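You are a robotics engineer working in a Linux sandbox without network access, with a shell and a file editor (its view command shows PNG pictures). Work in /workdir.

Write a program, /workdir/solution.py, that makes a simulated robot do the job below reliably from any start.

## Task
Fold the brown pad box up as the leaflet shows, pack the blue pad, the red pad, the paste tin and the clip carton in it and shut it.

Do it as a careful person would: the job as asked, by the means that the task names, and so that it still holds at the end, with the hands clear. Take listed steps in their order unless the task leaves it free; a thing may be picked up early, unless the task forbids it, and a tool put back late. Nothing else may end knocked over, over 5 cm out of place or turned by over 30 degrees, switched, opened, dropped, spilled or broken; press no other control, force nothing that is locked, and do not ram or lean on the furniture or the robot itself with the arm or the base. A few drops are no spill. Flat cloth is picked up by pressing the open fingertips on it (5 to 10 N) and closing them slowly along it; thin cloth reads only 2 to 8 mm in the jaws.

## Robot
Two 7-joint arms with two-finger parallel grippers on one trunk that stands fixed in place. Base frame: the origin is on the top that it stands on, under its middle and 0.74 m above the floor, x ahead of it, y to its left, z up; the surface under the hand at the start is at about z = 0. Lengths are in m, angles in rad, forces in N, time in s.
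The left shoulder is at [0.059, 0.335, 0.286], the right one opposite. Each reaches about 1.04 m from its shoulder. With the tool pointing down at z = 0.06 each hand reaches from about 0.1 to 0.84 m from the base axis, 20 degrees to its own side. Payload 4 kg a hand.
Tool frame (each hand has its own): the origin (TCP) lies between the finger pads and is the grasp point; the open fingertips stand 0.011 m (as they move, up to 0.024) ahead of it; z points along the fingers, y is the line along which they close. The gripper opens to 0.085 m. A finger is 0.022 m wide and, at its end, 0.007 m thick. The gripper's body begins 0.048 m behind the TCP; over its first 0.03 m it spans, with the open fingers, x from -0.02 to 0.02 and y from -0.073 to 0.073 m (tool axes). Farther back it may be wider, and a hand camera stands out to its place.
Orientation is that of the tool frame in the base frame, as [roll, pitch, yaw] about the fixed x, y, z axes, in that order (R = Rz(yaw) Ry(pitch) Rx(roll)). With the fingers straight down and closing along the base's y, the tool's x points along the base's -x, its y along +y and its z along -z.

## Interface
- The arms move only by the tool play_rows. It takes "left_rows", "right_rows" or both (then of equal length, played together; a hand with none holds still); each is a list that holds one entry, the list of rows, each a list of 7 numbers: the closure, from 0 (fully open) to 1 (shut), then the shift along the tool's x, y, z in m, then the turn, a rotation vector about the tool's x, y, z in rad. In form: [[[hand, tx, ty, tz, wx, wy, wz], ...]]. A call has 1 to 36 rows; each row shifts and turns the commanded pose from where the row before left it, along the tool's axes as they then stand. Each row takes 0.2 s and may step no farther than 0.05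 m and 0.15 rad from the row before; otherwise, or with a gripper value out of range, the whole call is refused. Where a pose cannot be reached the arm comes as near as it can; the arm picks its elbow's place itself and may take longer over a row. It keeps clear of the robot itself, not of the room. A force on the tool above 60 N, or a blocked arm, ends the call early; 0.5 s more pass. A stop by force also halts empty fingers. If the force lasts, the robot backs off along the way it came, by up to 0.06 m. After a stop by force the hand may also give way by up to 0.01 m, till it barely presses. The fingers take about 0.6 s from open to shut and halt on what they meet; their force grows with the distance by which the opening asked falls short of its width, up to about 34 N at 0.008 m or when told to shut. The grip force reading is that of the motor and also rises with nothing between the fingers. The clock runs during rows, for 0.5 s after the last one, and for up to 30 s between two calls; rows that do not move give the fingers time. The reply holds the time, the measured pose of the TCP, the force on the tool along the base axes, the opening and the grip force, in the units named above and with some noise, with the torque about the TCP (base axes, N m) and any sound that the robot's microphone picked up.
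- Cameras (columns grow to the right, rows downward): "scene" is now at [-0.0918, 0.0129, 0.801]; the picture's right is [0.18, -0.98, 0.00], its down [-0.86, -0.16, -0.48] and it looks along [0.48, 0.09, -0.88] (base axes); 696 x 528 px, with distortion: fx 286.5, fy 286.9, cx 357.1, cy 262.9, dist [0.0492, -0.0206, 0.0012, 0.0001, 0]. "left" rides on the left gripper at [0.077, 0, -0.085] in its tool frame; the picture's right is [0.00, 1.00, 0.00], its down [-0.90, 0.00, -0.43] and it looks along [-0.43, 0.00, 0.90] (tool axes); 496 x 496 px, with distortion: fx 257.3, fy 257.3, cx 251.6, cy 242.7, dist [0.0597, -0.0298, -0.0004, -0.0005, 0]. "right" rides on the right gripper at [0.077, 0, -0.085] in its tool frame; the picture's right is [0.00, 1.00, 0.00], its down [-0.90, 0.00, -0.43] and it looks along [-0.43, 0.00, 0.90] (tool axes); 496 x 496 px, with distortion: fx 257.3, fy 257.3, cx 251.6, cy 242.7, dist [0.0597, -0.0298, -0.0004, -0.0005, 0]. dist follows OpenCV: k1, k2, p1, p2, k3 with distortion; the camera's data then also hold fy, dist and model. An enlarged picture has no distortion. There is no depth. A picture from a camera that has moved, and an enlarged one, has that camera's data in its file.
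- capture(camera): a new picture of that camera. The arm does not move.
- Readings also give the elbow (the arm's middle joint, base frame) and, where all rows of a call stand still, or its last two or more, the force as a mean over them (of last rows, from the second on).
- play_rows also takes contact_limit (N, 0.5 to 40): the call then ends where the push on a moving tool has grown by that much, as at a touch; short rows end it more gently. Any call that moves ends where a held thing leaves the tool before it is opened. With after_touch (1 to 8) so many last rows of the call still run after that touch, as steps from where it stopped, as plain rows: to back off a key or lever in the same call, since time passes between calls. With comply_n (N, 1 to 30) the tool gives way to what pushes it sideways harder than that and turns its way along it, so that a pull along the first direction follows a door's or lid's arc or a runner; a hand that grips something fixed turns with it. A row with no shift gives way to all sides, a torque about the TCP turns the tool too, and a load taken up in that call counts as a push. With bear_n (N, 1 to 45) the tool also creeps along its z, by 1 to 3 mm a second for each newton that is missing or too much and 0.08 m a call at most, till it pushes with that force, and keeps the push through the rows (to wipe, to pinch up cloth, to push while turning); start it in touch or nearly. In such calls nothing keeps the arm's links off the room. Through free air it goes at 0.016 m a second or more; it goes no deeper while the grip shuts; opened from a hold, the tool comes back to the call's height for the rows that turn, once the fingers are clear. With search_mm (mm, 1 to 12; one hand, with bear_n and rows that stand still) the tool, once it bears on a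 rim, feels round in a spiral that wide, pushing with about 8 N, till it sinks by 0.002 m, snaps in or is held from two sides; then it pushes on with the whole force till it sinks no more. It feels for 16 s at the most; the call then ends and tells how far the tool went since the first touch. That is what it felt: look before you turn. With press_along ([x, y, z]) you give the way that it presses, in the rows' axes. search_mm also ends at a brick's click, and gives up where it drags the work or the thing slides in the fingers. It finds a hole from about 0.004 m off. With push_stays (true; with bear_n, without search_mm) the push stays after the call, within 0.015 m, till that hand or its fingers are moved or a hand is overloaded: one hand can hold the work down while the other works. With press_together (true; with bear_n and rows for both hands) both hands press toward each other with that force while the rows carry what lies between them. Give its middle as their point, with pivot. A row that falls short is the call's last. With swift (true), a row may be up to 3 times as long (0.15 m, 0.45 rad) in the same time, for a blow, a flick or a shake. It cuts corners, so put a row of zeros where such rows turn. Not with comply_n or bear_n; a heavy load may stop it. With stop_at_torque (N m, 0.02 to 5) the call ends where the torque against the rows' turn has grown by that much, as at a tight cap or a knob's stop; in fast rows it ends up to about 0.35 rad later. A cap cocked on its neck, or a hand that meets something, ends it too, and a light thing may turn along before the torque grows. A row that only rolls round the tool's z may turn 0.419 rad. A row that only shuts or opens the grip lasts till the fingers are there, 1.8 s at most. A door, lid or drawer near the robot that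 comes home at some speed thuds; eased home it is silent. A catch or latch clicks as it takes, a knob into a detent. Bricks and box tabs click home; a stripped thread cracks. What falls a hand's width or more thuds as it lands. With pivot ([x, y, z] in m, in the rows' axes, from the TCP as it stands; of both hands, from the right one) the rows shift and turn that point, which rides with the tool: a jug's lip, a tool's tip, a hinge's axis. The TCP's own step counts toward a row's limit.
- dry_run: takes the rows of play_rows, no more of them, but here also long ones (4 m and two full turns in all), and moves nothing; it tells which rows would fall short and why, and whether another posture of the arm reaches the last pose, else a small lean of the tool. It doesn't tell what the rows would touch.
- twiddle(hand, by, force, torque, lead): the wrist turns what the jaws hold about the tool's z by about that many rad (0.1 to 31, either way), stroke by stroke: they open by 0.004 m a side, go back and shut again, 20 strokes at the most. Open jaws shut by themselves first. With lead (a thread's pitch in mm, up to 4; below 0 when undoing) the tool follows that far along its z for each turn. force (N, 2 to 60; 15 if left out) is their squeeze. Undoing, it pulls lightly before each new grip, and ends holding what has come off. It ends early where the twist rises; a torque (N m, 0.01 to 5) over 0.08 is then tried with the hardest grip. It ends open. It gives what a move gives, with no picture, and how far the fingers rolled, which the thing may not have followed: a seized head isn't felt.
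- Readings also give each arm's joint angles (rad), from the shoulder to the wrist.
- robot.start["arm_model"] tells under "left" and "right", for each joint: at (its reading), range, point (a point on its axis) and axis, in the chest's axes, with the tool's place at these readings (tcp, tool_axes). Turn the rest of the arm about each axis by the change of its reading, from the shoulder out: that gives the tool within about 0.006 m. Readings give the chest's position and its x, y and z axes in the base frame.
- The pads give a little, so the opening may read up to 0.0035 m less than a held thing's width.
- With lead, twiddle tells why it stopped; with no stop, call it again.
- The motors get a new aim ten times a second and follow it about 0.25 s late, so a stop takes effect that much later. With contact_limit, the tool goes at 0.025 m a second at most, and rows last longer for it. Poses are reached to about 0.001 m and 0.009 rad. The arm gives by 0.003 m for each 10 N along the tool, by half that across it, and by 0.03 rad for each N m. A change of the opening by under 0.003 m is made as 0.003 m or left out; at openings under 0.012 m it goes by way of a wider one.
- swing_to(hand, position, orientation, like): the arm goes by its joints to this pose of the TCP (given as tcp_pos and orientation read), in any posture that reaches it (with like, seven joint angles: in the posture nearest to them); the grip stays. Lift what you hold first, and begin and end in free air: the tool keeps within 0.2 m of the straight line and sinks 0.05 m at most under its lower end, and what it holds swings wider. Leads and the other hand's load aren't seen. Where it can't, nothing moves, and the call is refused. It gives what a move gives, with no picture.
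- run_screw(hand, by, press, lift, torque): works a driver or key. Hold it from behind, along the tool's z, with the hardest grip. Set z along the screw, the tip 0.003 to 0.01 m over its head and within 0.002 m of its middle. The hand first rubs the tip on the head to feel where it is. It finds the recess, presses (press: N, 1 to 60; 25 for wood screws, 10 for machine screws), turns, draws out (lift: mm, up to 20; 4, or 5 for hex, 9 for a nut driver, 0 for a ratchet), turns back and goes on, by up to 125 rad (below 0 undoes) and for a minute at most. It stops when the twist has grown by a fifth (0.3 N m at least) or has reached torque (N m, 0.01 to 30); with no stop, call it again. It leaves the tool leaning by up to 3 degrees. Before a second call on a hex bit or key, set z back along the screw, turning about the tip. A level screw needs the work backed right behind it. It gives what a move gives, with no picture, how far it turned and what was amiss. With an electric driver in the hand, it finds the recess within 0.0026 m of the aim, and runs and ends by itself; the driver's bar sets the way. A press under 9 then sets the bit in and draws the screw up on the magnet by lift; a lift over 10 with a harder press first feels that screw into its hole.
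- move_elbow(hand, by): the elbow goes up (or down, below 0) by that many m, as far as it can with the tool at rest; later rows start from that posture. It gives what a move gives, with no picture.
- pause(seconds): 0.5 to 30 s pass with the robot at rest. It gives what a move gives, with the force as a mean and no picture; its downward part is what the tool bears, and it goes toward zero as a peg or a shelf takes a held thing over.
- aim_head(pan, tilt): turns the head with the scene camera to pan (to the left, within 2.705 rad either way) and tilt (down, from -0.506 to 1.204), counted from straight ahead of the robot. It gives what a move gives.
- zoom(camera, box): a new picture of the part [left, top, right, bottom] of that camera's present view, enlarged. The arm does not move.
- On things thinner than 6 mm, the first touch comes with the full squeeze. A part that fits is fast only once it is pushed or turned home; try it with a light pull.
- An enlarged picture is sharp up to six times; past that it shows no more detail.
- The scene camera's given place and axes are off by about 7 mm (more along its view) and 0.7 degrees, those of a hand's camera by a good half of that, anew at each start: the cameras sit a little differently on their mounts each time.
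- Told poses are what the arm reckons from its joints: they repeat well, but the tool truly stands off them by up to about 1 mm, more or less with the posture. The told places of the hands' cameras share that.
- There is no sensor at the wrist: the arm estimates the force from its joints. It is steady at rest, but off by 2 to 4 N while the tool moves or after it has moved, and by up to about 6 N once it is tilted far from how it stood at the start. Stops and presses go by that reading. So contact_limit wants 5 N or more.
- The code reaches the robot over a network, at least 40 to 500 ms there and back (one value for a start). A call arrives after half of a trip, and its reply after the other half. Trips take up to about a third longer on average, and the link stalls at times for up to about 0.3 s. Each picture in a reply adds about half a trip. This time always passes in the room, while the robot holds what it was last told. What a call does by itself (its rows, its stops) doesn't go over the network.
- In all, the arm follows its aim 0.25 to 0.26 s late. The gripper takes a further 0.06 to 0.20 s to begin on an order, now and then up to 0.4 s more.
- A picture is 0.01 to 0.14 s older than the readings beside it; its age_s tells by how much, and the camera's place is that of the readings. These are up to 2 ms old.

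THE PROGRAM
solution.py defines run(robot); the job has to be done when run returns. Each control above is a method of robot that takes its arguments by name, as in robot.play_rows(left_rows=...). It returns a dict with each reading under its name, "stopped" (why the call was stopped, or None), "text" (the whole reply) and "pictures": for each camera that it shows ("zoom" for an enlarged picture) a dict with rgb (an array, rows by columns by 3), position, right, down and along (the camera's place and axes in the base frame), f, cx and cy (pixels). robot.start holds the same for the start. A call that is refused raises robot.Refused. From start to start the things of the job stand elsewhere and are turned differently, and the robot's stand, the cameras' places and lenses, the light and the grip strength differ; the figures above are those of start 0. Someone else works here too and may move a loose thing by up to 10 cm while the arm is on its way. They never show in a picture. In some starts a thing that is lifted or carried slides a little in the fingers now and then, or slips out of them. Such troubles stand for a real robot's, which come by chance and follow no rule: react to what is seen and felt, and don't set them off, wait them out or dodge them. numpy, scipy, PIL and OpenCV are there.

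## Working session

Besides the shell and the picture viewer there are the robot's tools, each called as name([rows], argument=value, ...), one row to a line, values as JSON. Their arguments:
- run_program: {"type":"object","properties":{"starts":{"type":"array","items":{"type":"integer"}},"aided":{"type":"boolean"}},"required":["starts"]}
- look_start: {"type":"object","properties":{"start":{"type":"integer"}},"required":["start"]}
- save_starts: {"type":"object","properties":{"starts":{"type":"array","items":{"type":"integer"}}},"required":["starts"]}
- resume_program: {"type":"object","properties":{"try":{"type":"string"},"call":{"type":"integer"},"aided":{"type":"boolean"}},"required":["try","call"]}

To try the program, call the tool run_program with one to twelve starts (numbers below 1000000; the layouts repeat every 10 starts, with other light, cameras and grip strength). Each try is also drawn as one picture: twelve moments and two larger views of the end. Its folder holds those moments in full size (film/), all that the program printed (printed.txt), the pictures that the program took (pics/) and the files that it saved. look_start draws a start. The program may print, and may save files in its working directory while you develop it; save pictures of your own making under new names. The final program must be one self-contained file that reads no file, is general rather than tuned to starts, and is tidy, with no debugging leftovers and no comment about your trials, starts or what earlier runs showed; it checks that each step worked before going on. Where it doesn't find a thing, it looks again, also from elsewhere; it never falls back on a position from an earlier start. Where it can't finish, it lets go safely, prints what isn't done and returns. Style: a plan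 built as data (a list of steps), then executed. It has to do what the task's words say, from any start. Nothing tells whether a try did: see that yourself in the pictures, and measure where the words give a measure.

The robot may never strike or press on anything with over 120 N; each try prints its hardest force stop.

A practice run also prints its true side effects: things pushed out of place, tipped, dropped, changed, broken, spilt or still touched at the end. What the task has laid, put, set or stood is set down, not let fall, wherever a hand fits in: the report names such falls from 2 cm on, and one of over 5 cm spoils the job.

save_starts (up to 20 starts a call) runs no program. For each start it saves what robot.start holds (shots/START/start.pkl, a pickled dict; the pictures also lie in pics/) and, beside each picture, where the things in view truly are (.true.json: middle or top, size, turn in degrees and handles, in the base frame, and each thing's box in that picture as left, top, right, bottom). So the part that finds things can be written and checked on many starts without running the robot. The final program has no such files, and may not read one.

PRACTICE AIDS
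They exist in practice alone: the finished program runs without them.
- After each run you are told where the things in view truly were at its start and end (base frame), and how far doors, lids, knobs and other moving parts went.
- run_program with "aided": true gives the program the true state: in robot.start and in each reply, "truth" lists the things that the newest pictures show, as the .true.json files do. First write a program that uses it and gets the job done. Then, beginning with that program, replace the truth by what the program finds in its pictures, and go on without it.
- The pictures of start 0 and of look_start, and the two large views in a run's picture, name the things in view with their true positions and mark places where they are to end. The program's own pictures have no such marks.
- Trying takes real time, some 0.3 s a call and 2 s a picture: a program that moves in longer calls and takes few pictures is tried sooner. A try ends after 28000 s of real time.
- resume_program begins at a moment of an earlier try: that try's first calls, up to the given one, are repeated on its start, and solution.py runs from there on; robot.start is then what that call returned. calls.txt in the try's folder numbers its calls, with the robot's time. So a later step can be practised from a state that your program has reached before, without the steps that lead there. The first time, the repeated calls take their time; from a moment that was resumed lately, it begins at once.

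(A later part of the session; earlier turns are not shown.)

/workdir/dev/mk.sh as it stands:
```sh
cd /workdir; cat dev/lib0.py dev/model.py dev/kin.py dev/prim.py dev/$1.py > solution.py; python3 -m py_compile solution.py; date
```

```bash
cd /workdir; ls; wc -l src/*.py; cat src/mk.sh src/final.sh; cat src/m1.py src/f_run.py
```

```text
__pycache__
dev
pics
runs
shots
solution.py
src
src_old
start0
   193 src/a_geom.py
   265 src/b_arm.py
   265 src/c_rig.py
   473 src/c_sight.py
   851 src/d_strokes.py
   457 src/e_job.py
    14 src/f_run.py
     4 src/m1.py
    12 src/m2.py
     7 src/m3.py
    18 src/m4.py
    16 src/m5.py
    43 src/m6.py
     3 src/mr.py
   112 src/x_dev.py
  2733 total
cd /workdir/src; cat a_geom.py b_arm.py c_rig.py c_sight.py d_strokes.py ../dev/model.py x_dev.py e_job.py $1.py > ../solution.py; python3 -m py_compile ../solution.py; date
cd /workdir/src; cat a_geom.py b_arm.py c_rig.py c_sight.py d_strokes.py e_job.py f_run.py | grep -v '#D$' > ../solution.py; python3 -m py_compile ../solution.py; wc -l ../solution.py; date
def run_(robot):
    job = Job(Spy(robot)); JOB.append(job)
    job.prepare()
    go_on(job, 0)


def run(robot):
    job = Job(robot)
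    remaining = list(PLAN)
    try:
        job.prepare()
        while remaining:
            job.do(remaining[0][1])
            print("Done:", remaining.pop(0)[0])
    except (Failed, robot.Refused) as trouble:
        print(f"Stopped, for {trouble}.")
        print("Not done:", "; ".join(name for name, _ in remaining))
    job.leave()
```

```bash
cd /workdir; sed -n 1,420p src/d_strokes.py
```

```text
# ---------------------------------------------------------------- strokes of the fingers
# Poses are worked out in the box's own frame; a Hand goes through them at the place where the box lies.

ORIGIN = Box((0, 0, 0))
STIFFNESS = np.array([1500.0, 2600.0])  # of the arm at the fingertip, level and upright, N/m
SIDEWAYS = (0, 15, -15, 28, -28, 40, -40)


def grid(vs, us):
    return list(itertools.product(vs, us))


BASE_SPOTS = grid((-0.04, 0, 0.035), (-0.07, -0.035, 0, 0.035, 0.07))
REAR_SPOTS = grid((-0.045, -0.02), (-0.085, -0.06, -0.03, 0, 0.03, 0.06, 0.085))
MIDDLE_SPOTS = grid((-0.02, 0.005, 0.025), (-0.085, -0.055, -0.025, 0.025, 0.055, 0.085))
LID_SPOTS = grid((-0.145, -0.18), (-0.09, -0.06, -0.02, 0.02, 0.06, 0.09))
TUCK_SPOTS = grid((-0.16, -0.175), (-0.08, -0.04, 0, 0.04, 0.08))
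FRONT_PARTS = ("front", "rim", "inner")
LID_PARTS = ("back", "lid", "tuck", "left wing", "right wing")


def half_span(axes, way):
    """How far the tip of the shut fingers extends from its middle along a direction."""
    return FINGER_HALF_WIDTH * abs(axes[:, 0] @ way) + FINGER_THICKNESS * abs(axes[:, 1] @ way)


def stylus(point, axes, *normals):
    """Shut fingers whose tip rests against the planes through a point that have these normals."""
    middle = point + sum(normal * half_span(axes, normal) for normal in normals)
    return Pose(middle - axes[:, 2] * SHUT_REACH, axes, 0.0)


def edge_on(point, axes, toward, normal):
    """Shut fingers that touch a face at a point, with that edge of their tip that lies toward a direction."""
    across = unit(toward - axes[:, 2] * (toward @ axes[:, 2]))
    middle = -across * half_span(axes, across)
    middle = middle + normal * (half_span(axes, normal) - middle @ normal)
    return Pose(point + middle - axes[:, 2] * SHUT_REACH, axes, 0.0)


def free_leans(leans, count=8, cameras=4):
    """(penalty, orientation) for fingers that may lean and face any way."""
    for lean in leans:
        for toward in np.arange(count if lean else 1) * 2 * np.pi / count:
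            for camera in np.arange(cameras) * 2 * np.pi / cameras:
                yield (lean / 40) ** 2, leaning(level(toward), lean, level(toward + camera))


def square_leans(out, sideways, outward, cameras=(0, 1, 2, 3)):
    """(penalty, orientation) for fingers that keep one face square to a level direction."""
    for side, radial, camera in itertools.product(sideways, outward, cameras):
        axes = turn(out, rad(side)) @ leaning(out, radial, turn(UP, camera * np.pi / 2) @ out)
        yield (side / 40) ** 2 + (radial / 20) ** 2, axes


class Hand:
    """One hand at work on the box in a chosen way, with poses and forces in the box's own frame."""

    def __init__(self, job, way):
        self.job, self.rig, self.name = job, job.rig, way.hand
        self.axes, self.place, self.keys = way.option.axes, way.option.place, way.option.keys

    def world(self, poses):
        rotation, shift = self.job.box.frame()
        return [Pose(rotation @ pose.at + shift, rotation @ pose.axes, pose.opening) for pose in poses]

    def move(self, *poses, **options):
        ended = self.rig.move(self.name, *self.world(poses), **options)
        show(self.rig, self.name, sys._getframe(1).f_code.co_name[:4] + str(sys._getframe(1).f_lineno))  #D
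        if not ended:
            raise Stuck(f"the {self.name} hand was stopped")

    def shift(self, by, **options):
        self.rig.shift(self.name, self.job.box.way(*by), **options)

    def withdraw(self, by):
        self.rig.shift(self.name, -by * self.rig.aim[self.name].axes[:, 2])

    def grip(self, opening):
        self.rig.grip(self.name, opening)

    def bear(self, push, idle=None):
        self.rig.bear(self.name, push, idle)

    def force(self):
        return self.rig.force(self.name) @ self.job.box.frame()[0]

    def lag(self):
        return self.rig.lag(self.name) @ self.job.box.frame()[0]

    def opening(self):
        return self.rig.measured(self.name).opening


class Stroke:
    """Something that one hand does to the box while the other holds it."""

    moving = ()                      # the panels that it moves
    stages = ()                      # the folds at each key pose
    result = {}                      # the folds that it leaves
    locks = {}                       # those of them that can no longer give
    spots = BASE_SPOTS               # where the other hand may hold the box down
    meetings = ((slice(None), -1),)  # key poses of the two hands that occur together
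    hover = HOVER
    hold = 35                        # the push of the hand that holds, N
    fair = 1.3                       # what it costs where there is plenty of room

    def perform(self, hand, helper):
        place = hand.job.box.place
        self.settle(helper)
        hand.job.glance(cameras=("scene", hand.name))
        if apart(hand.job.box.place, place) > 0.015:
            raise Stuck("the box has moved")
        self.work(hand, helper)

    def work(self, hand, helper):
        raise NotImplementedError

    def let_go(self, hand):
        """Free the hand that works, after a stroke that went wrong."""

    def outcomes(self):
        """Guesses at the folds that it may leave."""
        return [{}, self.result]

    def done(self, folds):
        return all(folds[name] > angle - 15 for name, angle in self.result.items())

    def rehearsal(self, *hands):
        """The key poses of each hand, side by side as they occur."""
        beats = [(k, theirs) for mine, theirs in self.meetings for k in np.atleast_1d(np.arange(len(hands[0].keys))[mine])]
        return {hand.name: hand.world([hand.keys[k] for k in keys]) for hand, keys in zip(hands, zip(*beats))}

    def settle(self, helper):
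        """The other hand takes hold."""
        spot = helper.keys[1]
        helper.move(*[spot._replace(at=spot.at + UP * height) for height in (0.012, 0.002)])
        helper.bear(self.hold)

    def choices(self):
        """(penalty, orientation, place) for each way of doing it."""
        raise NotImplementedError

    def keys(self, axes, place):
        """The poses that stand for the whole stroke."""
        raise NotImplementedError

    def twist(self, place, spots):
        """A penalty for each spot, by how readily the box would turn when held there."""
        return norm(spots, axis=1) * 3

    def helper(self, box):
        return Hold(self.spots, self.swept(box))

    def swept(self, box):
        return np.vstack([box.folded(stage).standing() for stage in ({}, *self.stages)])

    def obstacles(self, box):
        return [(box.standing(), 0)] + [(box.folded(stage).standing(self.moving), FINGERTIPS) for stage in self.stages]

    def menus(self, box):
        """The options of each hand that takes part, in the box's own frame."""
        box = box.moved(ORIGIN.place)
        helper, own = self.helper(box), self.menu(box)
        return [own] if helper is None else [own, own if helper is self else helper.menu(box)]

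    def menu(self, box):
        options = []
        for penalty, axes, place in self.choices():
            keys = self.keys(axes, place)
            options.append(Option(penalty, [hovering(keys[0], self.hover)] + keys, axes, place))
        return make_menu(options, self.obstacles(box))


class Hold(Stroke):
    """Shut fingers that press the box on the bench."""

    def __init__(self, spots, around):
        self.spots, self.around = spots, around

    def choices(self):
        return [(penalty, axes, spot) for penalty, axes in free_leans((0, 15, 28, 40)) for spot in self.spots]

    def keys(self, axes, place):
        return [stylus(np.array([*place, CARD]), axes, UP)]

    def obstacles(self, box):
        return [(box.standing(), 0), (self.around, 0)]


class Crease(Stroke):
    """Take a flat flap up by its edge and fold it past upright, so that it keeps a set."""

    outside, hold = 0.009, 40
    easing = (35, 60), (1, 0.6)  # the share of the push along the flap that is kept at these angles

    def __init__(self, flap, places, over, rest, spots=BASE_SPOTS, carried=(), press=0, edge=13):
        self.flap, self.places, self.over, self.spots, self.press, self.edge = flap, places, over, spots, press, edge
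        self.moving = (flap, *carried)
        self.hinge, self.out = (np.array([*pair, 0.0]) for pair in PANELS[flap][1:3])
        self.length = max(((ORIGIN.spread(name, PANELS[name].outline) - self.hinge) @ self.out).max() for name in self.moving)
        self.stages = [{}, {flap: 60}, {flap: over}]
        self.result = {flap: rest}

    def choices(self):
        return [(penalty + 0.3 * (camera % 2), axes, place) for camera in range(4) for place in self.places
                for penalty, axes in square_leans(self.out, SIDEWAYS, (0, -10), [camera])]

    def twist(self, place, spots):
        return (((spots - self.hinge[:2]) @ np.cross(UP, self.out)[:2] - place) / 0.055) ** 2

    def outcomes(self):
        """The ears on a side may have been bent back."""
        ears = {name: -28 for name in self.moving if "ear" in name}
        return super().outcomes() + [{**self.result, **ears}] * bool(ears)

    def tip(self, axes, place, s, z):
        """The tip s out from the hinge and z over the bench."""
        return stylus(self.hinge + np.cross(UP, self.out) * place + self.out * s + UP * z, axes, self.out, UP)

    @staticmethod
    def under(radius, degrees):
        """(s, z) of a point on the flap's outer face."""
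        c, s = np.cos(rad(degrees)), np.sin(rad(degrees))
        return radius * c + CARD / 2 * s, CARD / 2 + radius * s - CARD / 2 * c

    def thrust(self, push, degrees):
        return push * np.interp(degrees, *self.easing)

    def lifting(self, push, degrees):
        """Where to send the tip so that it pushes along the flap and carries its edge by friction."""
        c, s = np.cos(rad(degrees)), np.sin(rad(degrees))
        along = self.thrust(push, degrees)
        across = 0.35 * self.edge * np.interp(degrees, (0, 12, 35, 60), (0.2, 1, 1, 0.7))
        return self.under(self.length, degrees) + (along * np.array([-c, -s]) + across * np.array([-s, c])) / STIFFNESS

    def tipping(self):
        angles = np.linspace(80, self.over, 9)
        return [self.under(self.length * np.interp(a, (110, 140), (0.6, 0.9)), a) for a in angles]

    def keys(self, axes, place):
        spots = [(self.length + self.outside, 0), self.under(0.7 * self.length, 60), self.tipping()[-1]]
        return [self.tip(axes, place, *spot) for spot in spots]

    def follow(self, hand, spots, beyond):
        hand.move(*[self.tip(hand.axes, hand.place, s + beyond, z) for s, z in spots])

    def lift(self, hand, push):
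        """Carry the edge up by friction. Tells how far beyond its expected place the edge lies, or None if it slipped."""
        outside, pushing = self.length + self.outside, self.length - push / STIFFNESS[0]
        self.follow(hand, [(outside, 0.014), (outside, 0.003), (outside - 0.002, -0.003), (self.length, -0.003),
                           (pushing, -0.003), (pushing, -0.003)], 0)
        beyond = hand.lag() @ self.out - push / STIFFNESS[0]
        for angles in ((2, 2), (3, 3), (9, 15), (21, 27, 33)):
            self.follow(hand, [self.lifting(push, a) for a in angles], beyond)
            felt = hand.force() @ (self.out * np.cos(rad(angles[-1])) + UP * np.sin(rad(angles[-1])))
            wanted = self.thrust(push, angles[-1])
            if felt < 0.3 * wanted:
                return None
            s, z = self.lifting(push, angles[-1]) + [beyond + hand.lag() @ self.out, hand.lag()[2]]
            beyond -= np.clip((wanted - felt) / 1800, -0.002, 0.004)
        self.follow(hand, [self.lifting(push, a) for a in (40, 47, 54, 60)], beyond)
        return float(np.clip(s - np.sqrt(max(self.length ** 2 - z ** 2, 0)), -0.003, 0.003))

    def lies_flat(self, box):
        return box.folds[self.flap] < 15

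    def loosen(self, hand):
        for push in self.edge * np.array([1, 1.25, 1.5]):
            beyond = self.lift(hand, push)
            if beyond is not None:
                return beyond
            hand.shift(UP * 0.006)
        raise Stuck(f"the {self.flap} slipped off the fingertip")

    def work(self, hand, helper):
        beyond = self.loosen(hand) if self.lies_flat(hand.job.box) else 0.0
        print('   beyond', beyond)  #D
        # The flap stays a little raised, so the tip can now come under it.
        self.follow(hand, [(self.length + 0.005, z) for z in (self.lifting(self.edge, 60)[1], 0.003)], beyond)
        idle = hand.force()[2]
        depth = self.length * np.sin(rad(22)) - 0.004
        scoop = [np.subtract(self.under(self.length - 0.003, a), (0, depth)) for a in range(22, 60, 7)]
        self.follow(hand, scoop + self.tipping(), beyond)
        if self.press:
            hand.bear(self.press, idle)
        self.follow(hand, self.tipping()[::-2] + [(0.03, 0.7 * self.length)], beyond)


class TopCrease(Crease):
    """The top of the front wall has two creases. Either may give, but under a light push it is the one next to the wall."""

    easing = (12, 22), (1, 0.55)

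    def __init__(self):
        super().__init__("rim", (0, 0.03, -0.03), 140, 64, carried=("inner", "front"), edge=20)

    def lies_flat(self, box):
        return box.folds["rim"] + box.folds["inner"] < 15

    def outcomes(self):
        return super().outcomes() + [{"rim": 10, "inner": 44}]

    def done(self, folds):
        return folds["rim"] + folds["inner"] > 45


class Ear(Stroke):
    """Sweep an ear round its hinge, well past square."""

    back, hold = -58, 28

    def __init__(self, ear, over):
        self.ear, self.over, self.panel = ear, over, PANELS[ear]
        self.length = np.ptp(self.panel.outline, axis=0)[0]
        self.moving = (ear,)
        self.stages = [{}, {ear: 10}, {ear: 80}, {ear: over}]
        self.result = {ear: 0.6 * (over - 27)}

    def turned(self, degrees):
        return ORIGIN.folded({self.panel.parent: 88, self.ear: degrees})

    def choices(self):
        """Fingers that lean over the ear would press it down on the bench."""
        normals = np.array([self.turned(degrees).way(0, 0, -1, self.ear) for degrees in (0, 35, 80, 115)])
        leans = [(max((normals @ axes[:, 2]).max(), 0), penalty, axes) for penalty, axes in free_leans((0, 10, 22, 34))]
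        return [(penalty + 5 * over, axes, None) for over, penalty, axes in leans if over < 0.19]

    def against(self, axes, degrees, off=0.0):
        """The tip low on the ear and far from its hinge, where the push does not bend the side over."""
        box, (v, u) = self.turned(degrees), self.panel.hinge
        radius = np.interp(degrees, (60, 110), (self.length - 0.01, 0.036))
        spot = box.at(v + radius * np.sign(v), 0.127 * np.sign(u), 0, self.ear)
        normal, down = box.way(0, 0, -1, self.ear), axes[:, 2]
        return stylus(spot + normal * (0.03 * max(normal @ down, 0) / -down[2] + off), axes, normal, UP)

    def keys(self, axes, place):
        return [self.against(axes, self.back, 0.004)] + [self.against(axes, a) for a in (10, 80, self.over)]

    def work(self, hand, helper):
        hand.move(hand.keys[1])
        hand.move(*[self.against(hand.axes, a) for a in np.linspace(-45, self.over, 15)], contact_limit=20)
        hand.move(*[self.against(hand.axes, a) for a in np.linspace(self.over, 75, 5)[1:]], self.against(hand.axes, 70, 0.004))


class Raise(Stroke):
    """Pinch a standing flap and draw the wall that carries it up by it."""

    over, opening, aside = 100, 0.045, 0.0

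    def __init__(self):
        self.stages = [self.folds(a) for a in (0, self.over / 2, self.over)]

    def keys(self, axes, place):
        return [self.closing(axes, place, 1)] + [self.pinching(axes, place, a) for a in (self.over / 2, self.over)]

    def closing(self, axes, place, share):
        """The jaws astride the flap, which at first may lean aside."""
        pose = self.pinching(axes, place, 0, share * self.opening)
        return pose._replace(at=pose.at + AHEAD * share * self.aside)

    def pinching(self, axes, place, angle, opening=0.0):
        start, now = (ORIGIN.folded(self.folds(a)) for a in (0, angle))
        axes = now.frame(self.carrier)[0] @ start.frame(self.carrier)[0].T @ axes
        return Pose(now.at(*self.spot(place), self.carrier) - axes[:, 2] * SHUT_REACH, axes, opening)

    def work(self, hand, helper):
        hand.move(hand.keys[1], step=0.025)
        hand.move(*[self.closing(hand.axes, hand.place, share) for share in (0.75, 0.5, 0.3, 0.1, 0, 0, 0)])
        hand.move(*[self.pinching(hand.axes, hand.place, a) for a in np.linspace(0, self.over, 13)])
        hand.move(*[self.pinching(hand.axes, hand.place, a) for a in np.linspace(0.9, 0.6, 4) * self.over])
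        self.let_go(hand)

    def let_go(self, hand):
        hand.grip(0.04)
        hand.withdraw(0.04)


class RaiseFront(Raise):
    moving, spots, carrier, opening, aside = FRONT_PARTS, MIDDLE_SPOTS, "inner", 0.056, 0.015
    result = {"front": 45, "rim": 50}

    def choices(self):
        return [(penalty, axes, place) for place in (0, 0.03, -0.03, 0.06, -0.06)
                for penalty, axes in square_leans(AHEAD, SIDEWAYS[:5], (0,), (1, 3))]

    def twist(self, place, spots):
        return ((spots[:, 1] - place) / 0.12) ** 2 + (0.064 - spots[:, 0]) * 8

    def folds(self, angle):
        return {"front": angle, "rim": 90 - 0.85 * angle}

    def spot(self, place):
        return 0.131, place, CARD / 2

    def done(self, folds):
        return folds["front"] > 30 and folds["rim"] + folds["inner"] > 30


class RaiseBack(Raise):
    moving, carrier, fair, over = LID_PARTS, "lid", 2.0, 76
    result = {"back": 25, "lid": 0}

    def choices(self):
        return [((lean + 28) ** 2 / 900 + (8 - tilt) / 20, turn(AHEAD, rad(tilt * side)) @ axes, side)
                for side in (1, -1) for tilt in (8, 0) for lean in (-55, -45, -35, -25, -15, -5)
                for _, axes in square_leans(LEFT, (lean,), (0,), (1, 3))]

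    def twist(self, place, spots):
        return ((spots[:, 1] - 0.05 * place) / 0.12) ** 2 + (spots[:, 0] + 0.064) * 8

    def folds(self, angle):
        return {"back": angle, "lid": -0.2 * angle}

    def spot(self, place):
        return -0.175, place * 0.1123, 0.019


class Pinch(Stroke):
    """One finger holds the front wall up while the other brings the inner wall down and its tabs home."""
```

```bash
cd /workdir; sed -n 420,851p src/d_strokes.py
```

```text
    """One finger holds the front wall up while the other brings the inner wall down and its tabs home."""

    moving, spots = FRONT_PARTS, REAR_SPOTS
    hold = 38
    result = locks = {**dict.fromkeys(("front", "left side", "right side", "left front ear", "right front ear"), 89.5),
                      "rim": 81, "inner": 98}
    stages = [{}, {"front": 90}, {"front": 90, "rim": 100}, result]
    # (v, z) of the outer fingertip, outward lean, opening
    path = [(0.118, 0.022, 36, 0.085), (0.085, 0.03, 36, 0.085), (0.064, 0.037, 36, 0.085), (0.064, 0.037, 36, 0.043),
            (0.064, 0.034, 22, 0.038), (0.064, 0.028, 7, 0.033), (0.064, 0.018, 0, 0.029), (0.0645, 0.0045, 0, 0.029)]

    def choices(self):
        return [(penalty + abs(place), axes, place) for place in (0, 0.03, -0.03)
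                for penalty, axes in square_leans(AHEAD, SIDEWAYS[:5], (0,), (1, 3))]

    def twist(self, place, spots):
        return ((spots[:, 1] - place) / (0.06 - spots[:, 0])) ** 2

    @staticmethod
    def astride(axes, place, v, z, lean, opening):
        axes = turn(LEFT, rad(lean)) @ axes
        front = axes[:, 1] * np.sign(axes[0, 1])
        tip = np.array([v, place, z + FINGER_HALF_WIDTH * abs(axes[2, 0])])
        return Pose(tip - front * opening / 2 - axes[:, 2] * reach(opening), axes, opening)

    def keys(self, axes, place):
        return [self.astride(axes, place, *self.path[k]) for k in (0, 2, 5, 7)]

    def work(self, hand, helper):
        def astride(*spot):
            return self.astride(hand.axes, hand.place, *spot)

        hand.move(hand.keys[1])
        for a, b in zip(self.path, self.path[1:]):
            hand.move(*[astride(*spot) for spot in np.linspace(a, b, 7)[1:]])
        hand.move(*[astride(0.0655, 0.005, 0, opening) for opening in (0.026, 0.023, 0.02)])
        # The tabs rub hard on the base, so the arm helps the jaws by pulling away from the hand that holds.
        home = astride(0.0655, 0.005, 0, 0.01)._replace(opening=0)
        away = unit([0.06 - helper.place[0], hand.place - helper.place[1], 0])
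        for pull in (0, 0.008, 0.016, 0.023, 0.029, 0.035):
            hand.move(*[home._replace(at=home.at + away * pull)] * 3, step=0.005)
            if hand.opening() < 0.012 or hand.force() @ away < -36:
                break
        hand.move(home, step=0.005)
        hand.grip(0.035 if hand.opening() < 0.012 else FULL_OPENING)

    def let_go(self, hand):
        hand.grip(FULL_OPENING)

    def done(self, folds):
        return folds["front"] > 80 and folds["rim"] + folds["inner"] > 160


class Close(Stroke):
    """Shut fingers push the lid up and over from behind, back the rear wall, and at last press the lid home."""

    moving, hover = LID_PARTS, 0.17
    ajar = 62
    stages = [{}, {"back": 90}, {"back": 90, "lid": ajar}, {"back": 90, "lid": 80}, {"back": 90, "lid": 90}]
    result = {"back": 88, "lid": 92, "tuck": 87}
    meetings = ((slice(0, 4), 1), (3, 2), (4, 2), (4, 3), (5, 3))

    def choices(self):
        return [(penalty + 4 * abs(place), axes, place) for place in (0, 0.025, -0.025)
                for penalty, axes in square_leans(-AHEAD, SIDEWAYS[:5], (0, 10), (0, 2))]

    def helper(self, box):
        return Tuck()

    def twist(self, place, spots):
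        return 20 * np.abs(spots - place)

    def done(self, folds):
        """With the lid down, a flap that had not gone in would lie flat on a wall."""
        return folds["back"] > 80 and folds["lid"] > 85 and min(folds[name] for name in LID_PARTS[2:]) > 30

    @staticmethod
    def behind(axes, place, back, lid, off=0.0):
        """The tip behind the lid, near its end."""
        box = ORIGIN.folded({"back": back, "lid": lid})
        if back + lid < 90:
            return stylus(box.at(-0.2255, place, 0, "lid") - UP * 0.014 - AHEAD * off, axes, -AHEAD, UP)
        spot = box.at(np.interp(back + lid, (90, 110, 150), (-0.21, -0.205, -0.165)), place, -off, "lid")
        return edge_on(spot, axes, AHEAD, box.way(0, 0, -1, "lid"))

    @staticmethod
    def backing(axes, place, z, off=0.0):
        return stylus(np.array([-0.0655 - off, place, z]), axes, -AHEAD, UP)

    @staticmethod
    def pressing(axes, place, z):
        return stylus(np.array([-0.01, place, z]), axes, UP)

    def keys(self, axes, place):
        return ([self.behind(axes, place, *folds) for folds in ((18, 0, 0.032), (90, 0), (90, self.ajar))]
                + [self.backing(axes, place, 0.028), self.pressing(axes, place, 0.056)])

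    def settle(self, helper):
        near = Tuck.stopping(helper.axes, helper.place, 0.01)
        helper.move(hovering(near), near, helper.keys[1])

    def work(self, hand, helper):
        rear, front = (hand.axes, hand.place), (helper.axes, helper.place)
        # The tip starts low, so that it draws the lid up: the least push toward the hinge would buckle it.
        back, lid = max(hand.job.box.folds["back"] - 6, 10), hand.job.box.folds["lid"]
        hand.move(hand.keys[1], self.behind(*rear, back, lid, 0.032), step=0.02)
        hand.move(*[self.behind(*rear, a, lid, np.interp(a - back, (0, 15), (0.01, 0))) for a in np.linspace(back, 90, 13)],
                  *[self.behind(*rear, 90, a) for a in np.linspace(lid, 30, 6)[1:]], step=0.02)
        out = Tuck.stopping(*front, 0.06)
        helper.move(out)
        hand.move(*[self.behind(*rear, 90, a) for a in np.linspace(30, self.ajar, 10)])
        hand.job.glance([{}, {"back": 90, "lid": self.ajar}], ("tuck",), least=0.45)
        back, lid, tuck = (hand.job.box.folds[name] for name in LID_PARTS[:3])
        if back < 75 or lid > self.ajar + 15 or tuck < 20:
            raise Stuck("the lid does not stand ready to be tucked in")
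        over = Tuck.on_tuck(*front, self.ajar, tuck, 0.012)
        helper.move(out._replace(at=np.append(out.at[:2], over.at[2])), over,
                    Tuck.on_tuck(*front, self.ajar + 2, tuck + 10), step=0.015)
        hand.move(self.behind(*rear, 90, self.ajar, 0.008), self.backing(*rear, 0.08, 0.015),
                  self.backing(*rear, 0.028, 0.015), step=0.02)
        hand.move(self.backing(*rear, 0.028, -0.003), step=0.005)
        for spot in Tuck.path:
            helper.move(Tuck.on_tuck(*front, *spot), step=0.004)
        helper.shift(AHEAD * 0.001)
        hand.move(self.backing(*rear, 0.028, 0.006), self.backing(*rear, 0.075, 0.006),
                  self.pressing(*rear, 0.075), self.pressing(*rear, 0.056))
        helper.shift((0.03, 0, 0.005))
        hand.move(self.pressing(*rear, 0.043), step=0.002)
        hand.move(self.pressing(*rear, 0.055), step=0.003)


class Tuck(Stroke):
    """Shut fingers keep the tray from sliding, then fold the tuck in behind the front wall."""

    moving = LID_PARTS + FRONT_PARTS
    stages = [{}, {"back": 90, "lid": Close.ajar}, {"back": 90, "lid": 80}]
    # (lid, tuck, how far the tip is sent into the card)
    path = [(64, 70, -0.002), (65, 85, -0.004), (66, 100, -0.006), (70, 102, -0.007), (74, 102, -0.007), (78, 100, -0.007)]

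    def choices(self):
        return [(penalty / 4 + 4 * abs(place), axes, place) for place in (0, 0.025, -0.025)
                for penalty, axes in square_leans(AHEAD, SIDEWAYS[:3], (30,), (1, 3))]

    @staticmethod
    def stopping(axes, place, off=0.0):
        return edge_on(np.array([0.0655 + off, place, 0.025]), axes, -AHEAD, AHEAD)

    @staticmethod
    def on_tuck(axes, place, lid, tuck, off=0.0):
        box = ORIGIN.folded({"back": 90, "lid": lid, "tuck": tuck})
        return edge_on(box.at(-0.2425, place, -off, "tuck"), axes, -AHEAD, box.way(0, 0, -1, "tuck"))

    def keys(self, axes, place):
        return [self.stopping(axes, place), self.on_tuck(axes, place, Close.ajar, 45), self.on_tuck(axes, place, 78, 100)]



# ---------------------------------------------------------------- sliding the box and carrying things

def detour(start, via, goal, room, scale, count):
    """A short path of even steps, near a first guess, along which room(points) stays above zero as far as it can."""
    random = np.random.default_rng(0)
    blend = np.maximum(1 - np.abs(np.linspace(0, 4, 25)[:, None] - np.arange(5)), 0)
    corners = np.array([start, (start + via) / 2, via, (via + goal) / 2, goal])
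    for scatter in np.geomspace(0.07, 0.004, 40):
        trials = corners + blend[::6, 1:4] @ random.normal(0, scatter, (50, 3, len(start))) / scale
        trials[0] = corners
        paths = blend @ trials
        steps = norm(np.diff(paths, axis=1) * scale, axis=-1)
        costs = np.sqrt(24 * (steps ** 2).sum(1)) + 20 * (np.maximum(-room(paths)[:, 1:], 0) * (0.02 + steps) * 12).sum(1)
        corners = trials[costs.argmin()]
    along = np.append(0, np.cumsum(steps[costs.argmin()]))
    even = np.linspace(0, along[-1], count + 1)
    return np.column_stack([np.interp(even, along, column) for column in paths[costs.argmin()].T]), costs.min()


class Slide(Stroke):
    """Both hands press on the flat blank and take it through some places."""

    hold, tolerance = 10, 0.025
    spots = (grid((0.135, 0.085, 0.0, -0.085, -0.14, -0.2), (-0.09, 0, 0.09))
             + grid((0.085, 0, -0.085), (-0.138, 0.138)) + grid((-0.24,), (-0.07, 0, 0.07)))

    def __init__(self, box, places):
        self.steps = [Box([*box.local(Box(place).at(0, 0))[:2], place[2] - box.place[2]]) for place in places]
        self.meetings = [(k, k) for k in range(len(places) + 1)]

    def choices(self):
        return [(penalty, axes, spot) for penalty, axes in free_leans((0, 25), 6) for spot in self.spots]

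    def keys(self, axes, place):
        return [stylus(step.at(*place, CARD), axes, UP) for step in self.steps]

    def twist(self, place, spots):
        return (0.22 / np.maximum(norm(spots - place, axis=1), 0.01)) ** 3

    def helper(self, box):
        return self

    def perform(self, hand, helper):
        rig, paths = hand.rig, {}
        for one in (hand, helper):
            self.settle(one)
            depth = rig.aim[one.name].at[2] - one.keys[1].at[2]
            paths[one.name] = [pose._replace(at=pose.at + UP * depth) for pose in one.world(one.keys[1:])]
        count = int(max(norm(b.at - a.at) for path in paths.values() for a, b in zip(path, path[1:])) / 0.012) + 1
        ended = rig.play({name: [a._replace(at=at) for a, b in zip(path, path[1:]) for at in np.linspace(a.at, b.at, count + 1)[1:]]
                          for name, path in paths.items()}, contact_limit=22)
        for one in (hand, helper): show(rig, one.name, 'drag')  #D
        if not ended:
            raise Stuck("a fingertip caught on the bench")


class Tow(Slide):
    """One hand pinches a side that stands, and takes the box through some places."""

    tolerance = 0.008

    def __init__(self, box, places):
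        super().__init__(box, places)
        self.sides = [side for side, name in ((1, "left side"), (-1, "right side")) if box.folds[name] > 60]

    def choices(self):
        return [(penalty, axes, (v, side * 0.119, 0.03)) for side in self.sides for v in (0, 0.03, -0.03)
                for penalty, axes in square_leans(LEFT, SIDEWAYS, (0,), (1, 3))]

    def keys(self, axes, place):
        turned = [step.frame()[0] @ axes for step in self.steps]
        return [Pose(step.at(*place) - axes[:, 2] * SHUT_REACH, axes, 0.03) for step, axes in zip(self.steps, turned)]

    def obstacles(self, box):
        return [(box.standing(), FINGERTIPS)] * 2

    def helper(self, box):
        return None

    def perform(self, hand):
        hand.move(hand.keys[1])
        hand.grip(0)
        hand.move(*[key._replace(opening=0) for key in hand.keys[1:]], step=0.015)
        self.let_go(hand)

    def let_go(self, hand):
        hand.grip(0.03)


TRAY = np.array([[-0.066, -0.1135], [0.053, 0.1135]])  # (v, u) of the floor on which the lid's flaps do not come down
OVER_WALL = 0.06


def footprint(name, thing):
    """Points on and in the outline of a thing's underside."""
    outline = OUTLINES[name]
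    flat = fill(outline.points[outline.vertices], 0.006)
    flat = flat[outside_by(outline, flat) < 1e-4]
    return flat @ turn(UP, thing.heading)[:, :2].T + thing.at


def in_box(box, thing):
    return Thing(box.local(thing.at), thing.heading - box.place[2])


def on_bench(box, thing):
    return Thing(box.at(*thing.at), thing.heading + box.place[2])


class Pack:
    """Take a thing from above and set it down in the tray, with its length across the tray."""

    fair, result = 2.0, {}

    def __init__(self, name, width, lengthwise, spot):
        self.name, self.width, self.lengthwise = name, width, lengthwise
        self.usual = self.spot = np.array(spot)
        self.cameras = (np.pi / 2, -np.pi / 2) if lengthwise else (0, np.pi)
        self.round = OUTLINES[name] is DISC

    def swept(self, box):
        return box.standing()

    def menus(self, box):
        return None

    @staticmethod
    def room(points, packed):
        """How far sets of points keep inside the tray's floor and from the things on it, all in the box's own frame."""
        gaps = [(points[..., :2] - TRAY[0]).min(-1), (TRAY[1] - points[..., :2]).min(-1)]
        gaps += [outside_by(OUTLINES[name], (points - thing.at) @ turn(UP, thing.heading)) for name, thing in packed.items()]
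        return np.min(gaps, (0, -1))

    def done(self, thing, packed):
        return self.room(footprint(self.name, thing), packed) > -0.002

    def choose_spot(self, packed):
        """Of the spots with room for the thing and the fingers, take the one nearest to the usual."""
        closing, across = (LEFT, AHEAD) if self.lengthwise else (AHEAD, LEFT)
        fingers = [s * (self.width / 2 + 0.011) * closing + t * FINGER_HALF_WIDTH * across for s, t in grid((1, -1), (-1, 0, 1))]
        shape = np.vstack([footprint(self.name, Thing(np.zeros(3), np.pi / 2)), fingers])
        spots = self.usual + np.array(grid(np.arange(-24, 25) * 0.003, np.arange(-48, 49) * 0.003))
        knuckles = np.column_stack([spots[:, 0], np.abs(spots[:, 1])]) + (self.width / 2 + 0.03) * closing[:2]
        spots = spots[(knuckles < TRAY[1]).all(1)]
        room = self.room(spots[:, None] @ np.eye(2, 3) + shape, packed)
        if room.max() < 0.001:
            raise Failed("there is no room for it in the tray")
        self.spot = spots[np.argmin(norm(spots - self.usual, axis=1) + 40 * np.maximum(0.004 - room, 0))]

    def holding(self, arm, at, camera, opening, most=3):
        """The grip on the thing when its underside is at a point; near the shoulder the wrist has to lean away."""
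        away = (at - arm.shoulder) * [1, 1, 0]
        axes = leaning(unit(away), np.clip((0.27 - norm(away)) * 170, 0, most), level(camera))
        return Pose(at - axes[:, 2] * (reach(self.width) + 0.002), axes, opening)

    def taking(self, arm, thing, camera):
        return self.holding(arm, thing.at, camera, min(self.width + 0.018, FULL_OPENING))

    def paths(self, arms, hand, bench, thing, box):
        """Ways for the thing's underside, on either side of the mast: low, but over the wall of the tray."""
        lid = box.standing(set(PANELS) - set(LID_PARTS))
        lid = lid[lid[:, 2] > 0.042][::2] * [1, 1, 0]
        keep_off = [(np.array(spot), distance) for spot, distance in (
            ((0.02, 0, 0), 0.135), ((-0.05, 0, 0), 0.135), (arms[hand].column[0], 0.21), (arms[OTHER[hand]].column[0], 0.16))]

        def room(points):
            points = points @ np.eye(2, 3)
            return np.min([norm(points - spot, axis=-1) - distance for spot, distance in keep_off]
                          + [bench.support(points) - 0.05, bench.apart(points) - 0.06,
                             gap(points[..., None, :], 0.0, lid, 0.07)], 0)

        start, goal = thing.at[:2], box.at(*self.spot)[:2]
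        vias = [(start + goal) / 2]
        if to_segment(np.zeros(2), start, goal) < 0.16:
            vias = [side * 0.17 * unit(goal - start)[::-1] * [1, -1] for side in (1, -1)]
        for via in vias:
            points = detour(start, via, goal, room, 1.0, 12)[0] @ np.eye(2, 3)
            outside = (np.abs(box.local(points)[:, :2]) - [0.066, 0.121]).max(1)
            points[:, 2] = np.where(outside < 0.11, OVER_WALL, 0.043)
            if gap(points * [1, 1, 0], 0.0, lid, 0.05) > 0 and bench.support(points).min() > 0.01:
                yield points

    def menu(self, arms, hand, bench, things, box):
        thing = things[self.name]
        neighbours = np.vstack([footprint(name, other) for name, other in things.items() if name != self.name]) * [1, 1, 0]
        picks = np.arange(8) * np.pi / 4 if self.round else np.add(self.cameras, thing.heading)
        arm, options = arms[hand], []
        for points in self.paths(arms, hand, bench, thing, box):
            along = np.linspace(0, 1, len(points))
            for pick, put, extra, timing in itertools.product(picks, self.cameras, (0, -1, 1), (1, 0.5, 2)):
                spin = wrap(box.place[2] + np.pi / 2 + put - pick) + 2 * np.pi * extra
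                if abs(spin) < 4.5:
                    take = self.taking(arm, thing, pick)
                    fingers = hand_spheres(take.opening)[0][:2] @ take.axes.T + take.at
                    crowding = 150 * max(0.014 - gap(fingers * [1, 1, 0], 0, neighbours, 0), 0)
                    carried = [self.holding(arm, point, pick + spin * f ** timing, self.width, 3 + 40 * f * (1 - f))
                               for point, f in zip(points, along)]
                    leave = self.holding(arm, box.at(*self.spot, CARD), pick + spin, self.width)
                    options.append(Option(crowding + 0.15 * abs(spin) + 0.2 * abs(np.log(timing)),
                                          [hovering(take, 0.12), take, *carried, leave], None, pick - thing.heading))
        if not options:
            return None
        obstacles = [(box.standing(), FINGERTIPS * (k > 1)) for k in range(len(options[0].keys))]
        return make_menu(options, obstacles)._replace(first=8)

    def camera(self, hand, thing):
        """The heading of the hand's camera for a grip on the thing, next to the one that it has."""
        now = np.arctan2(*hand.rig.aim[hand.name].axes[1::-1, 0])
        return now if self.round else now + wrap(2 * (thing.heading + self.cameras[0] - now)) / 2

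    def take(self, hand, thing):
        """Feel for the surface beside the thing, centre the fingers on it and grip it."""
        rig, name, arm = hand.rig, hand.name, hand.rig.arms[hand.name]
        above = self.taking(arm, at_height(thing, 0.036), self.camera(hand, thing))
        rig.move(name, hovering(above, 0.08), above, step=0.02)
        rig.shift(name, -UP * 0.05, step=0.003, contact_limit=8)
        floor = rig.measured(name).at[2] - reach(above.opening)
        print('   floor %.4f' % floor, end=' '); show(rig, name, 'touch')  #D
        floor = float(np.clip(floor, 0, None))
        if floor > 0.024:
            raise Stuck("the fingers met something on the way down")
        rig.shift(name, UP * 0.004)
        seen = hand.job.sighting(self.name, [hand.job.eyes.view(name)], at_height(thing, floor), 0.02, CLOSE_UP)
        if seen is None:
            raise Stuck(f"the {self.name} is not between the fingers")
        rig.move(name, self.taking(arm, seen, self.camera(hand, thing)), step=0.004)
        hand.grip(0)
        show(rig, name, 'grip')  #D
        if abs(hand.opening() - self.width) > 0.012:
            raise Stuck(f"the fingers did not get hold of the {self.name}")

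    def carry(self, hand, *poses, **options):
        """Tells whether the hand went all the way; the thing is looked for under the hand if it has slipped out."""
        rig = hand.rig
        ended = rig.move(hand.name, *[pose._replace(opening=0) for pose in poses], carrying=True, **options)
        hand.job.things[self.name] = self.underside(hand)
        if hand.opening() < self.width - 0.012 or "held thing" in (rig.reading["stopped"] or ""):
            raise Stuck(f"the {self.name} slipped out of the fingers")
        return ended

    def underside(self, hand):
        """Where the thing is if it sits in the middle of the grip."""
        pose = hand.rig.measured(hand.name)
        return Thing(pose.at + pose.axes[:, 2] * (reach(self.width) + 0.002), np.arctan2(*pose.axes[1::-1, 0]) - self.cameras[0])

    def put(self, hand, limit):
        """See how the thing sits in the fingers, and lower it till it rests on its spot."""
        job, leave = hand.job, hand.keys[-1]
        job.glance(cameras=("scene", hand.name))
        meant = self.underside(hand)
        seen = job.sighting(self.name, job.views[-1:], meant, 0.025, CLOSE_UP) or meant
        camera = np.arctan2(*leave.axes[1::-1, 0])
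        camera += wrap(2 * (job.box.place[2] + np.pi / 2 + self.cameras[0] - camera)) / 2
        print('   in hand', (seen.at - meant.at) @ hand.rig.aim[hand.name].axes * 1e3)  #D
        above, below = (self.holding(hand.rig.arms[hand.name], job.box.at(*self.spot, z) + meant.at - seen.at, camera, 0)
                        for z in (OVER_WALL, -0.001))
        self.carry(hand, above, step=0.01)
        self.carry(hand, below, step=0.003, contact_limit=limit)
        show(hand.rig, hand.name, 'down %.4f' % self.underside(hand).at[2])  #D
        if self.underside(hand).at[2] < CARD + 0.013:
            return True
        self.carry(hand, above, step=0.01)
        return False

    def perform(self, hand, thing):
        self.take(hand, thing)
        if not (self.carry(hand, *hand.keys[2:-1], step=0.02) and any(self.put(hand, limit) for limit in (8, 11, 14))):
            raise Stuck(f"the {self.name} met something on its way")
        hand.grip(self.width + 0.008)

    def let_go(self, hand):
        """Set down whatever is still between the fingers."""
        if hand.rig.aim[hand.name].opening == 0 and hand.opening() > 0.012:
            hand.rig.shift(hand.name, -UP * max(self.underside(hand).at[2], 0.002), step=0.003, contact_limit=8, carrying=True)
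            hand.grip(min(hand.opening() + 0.008, FULL_OPENING))
```

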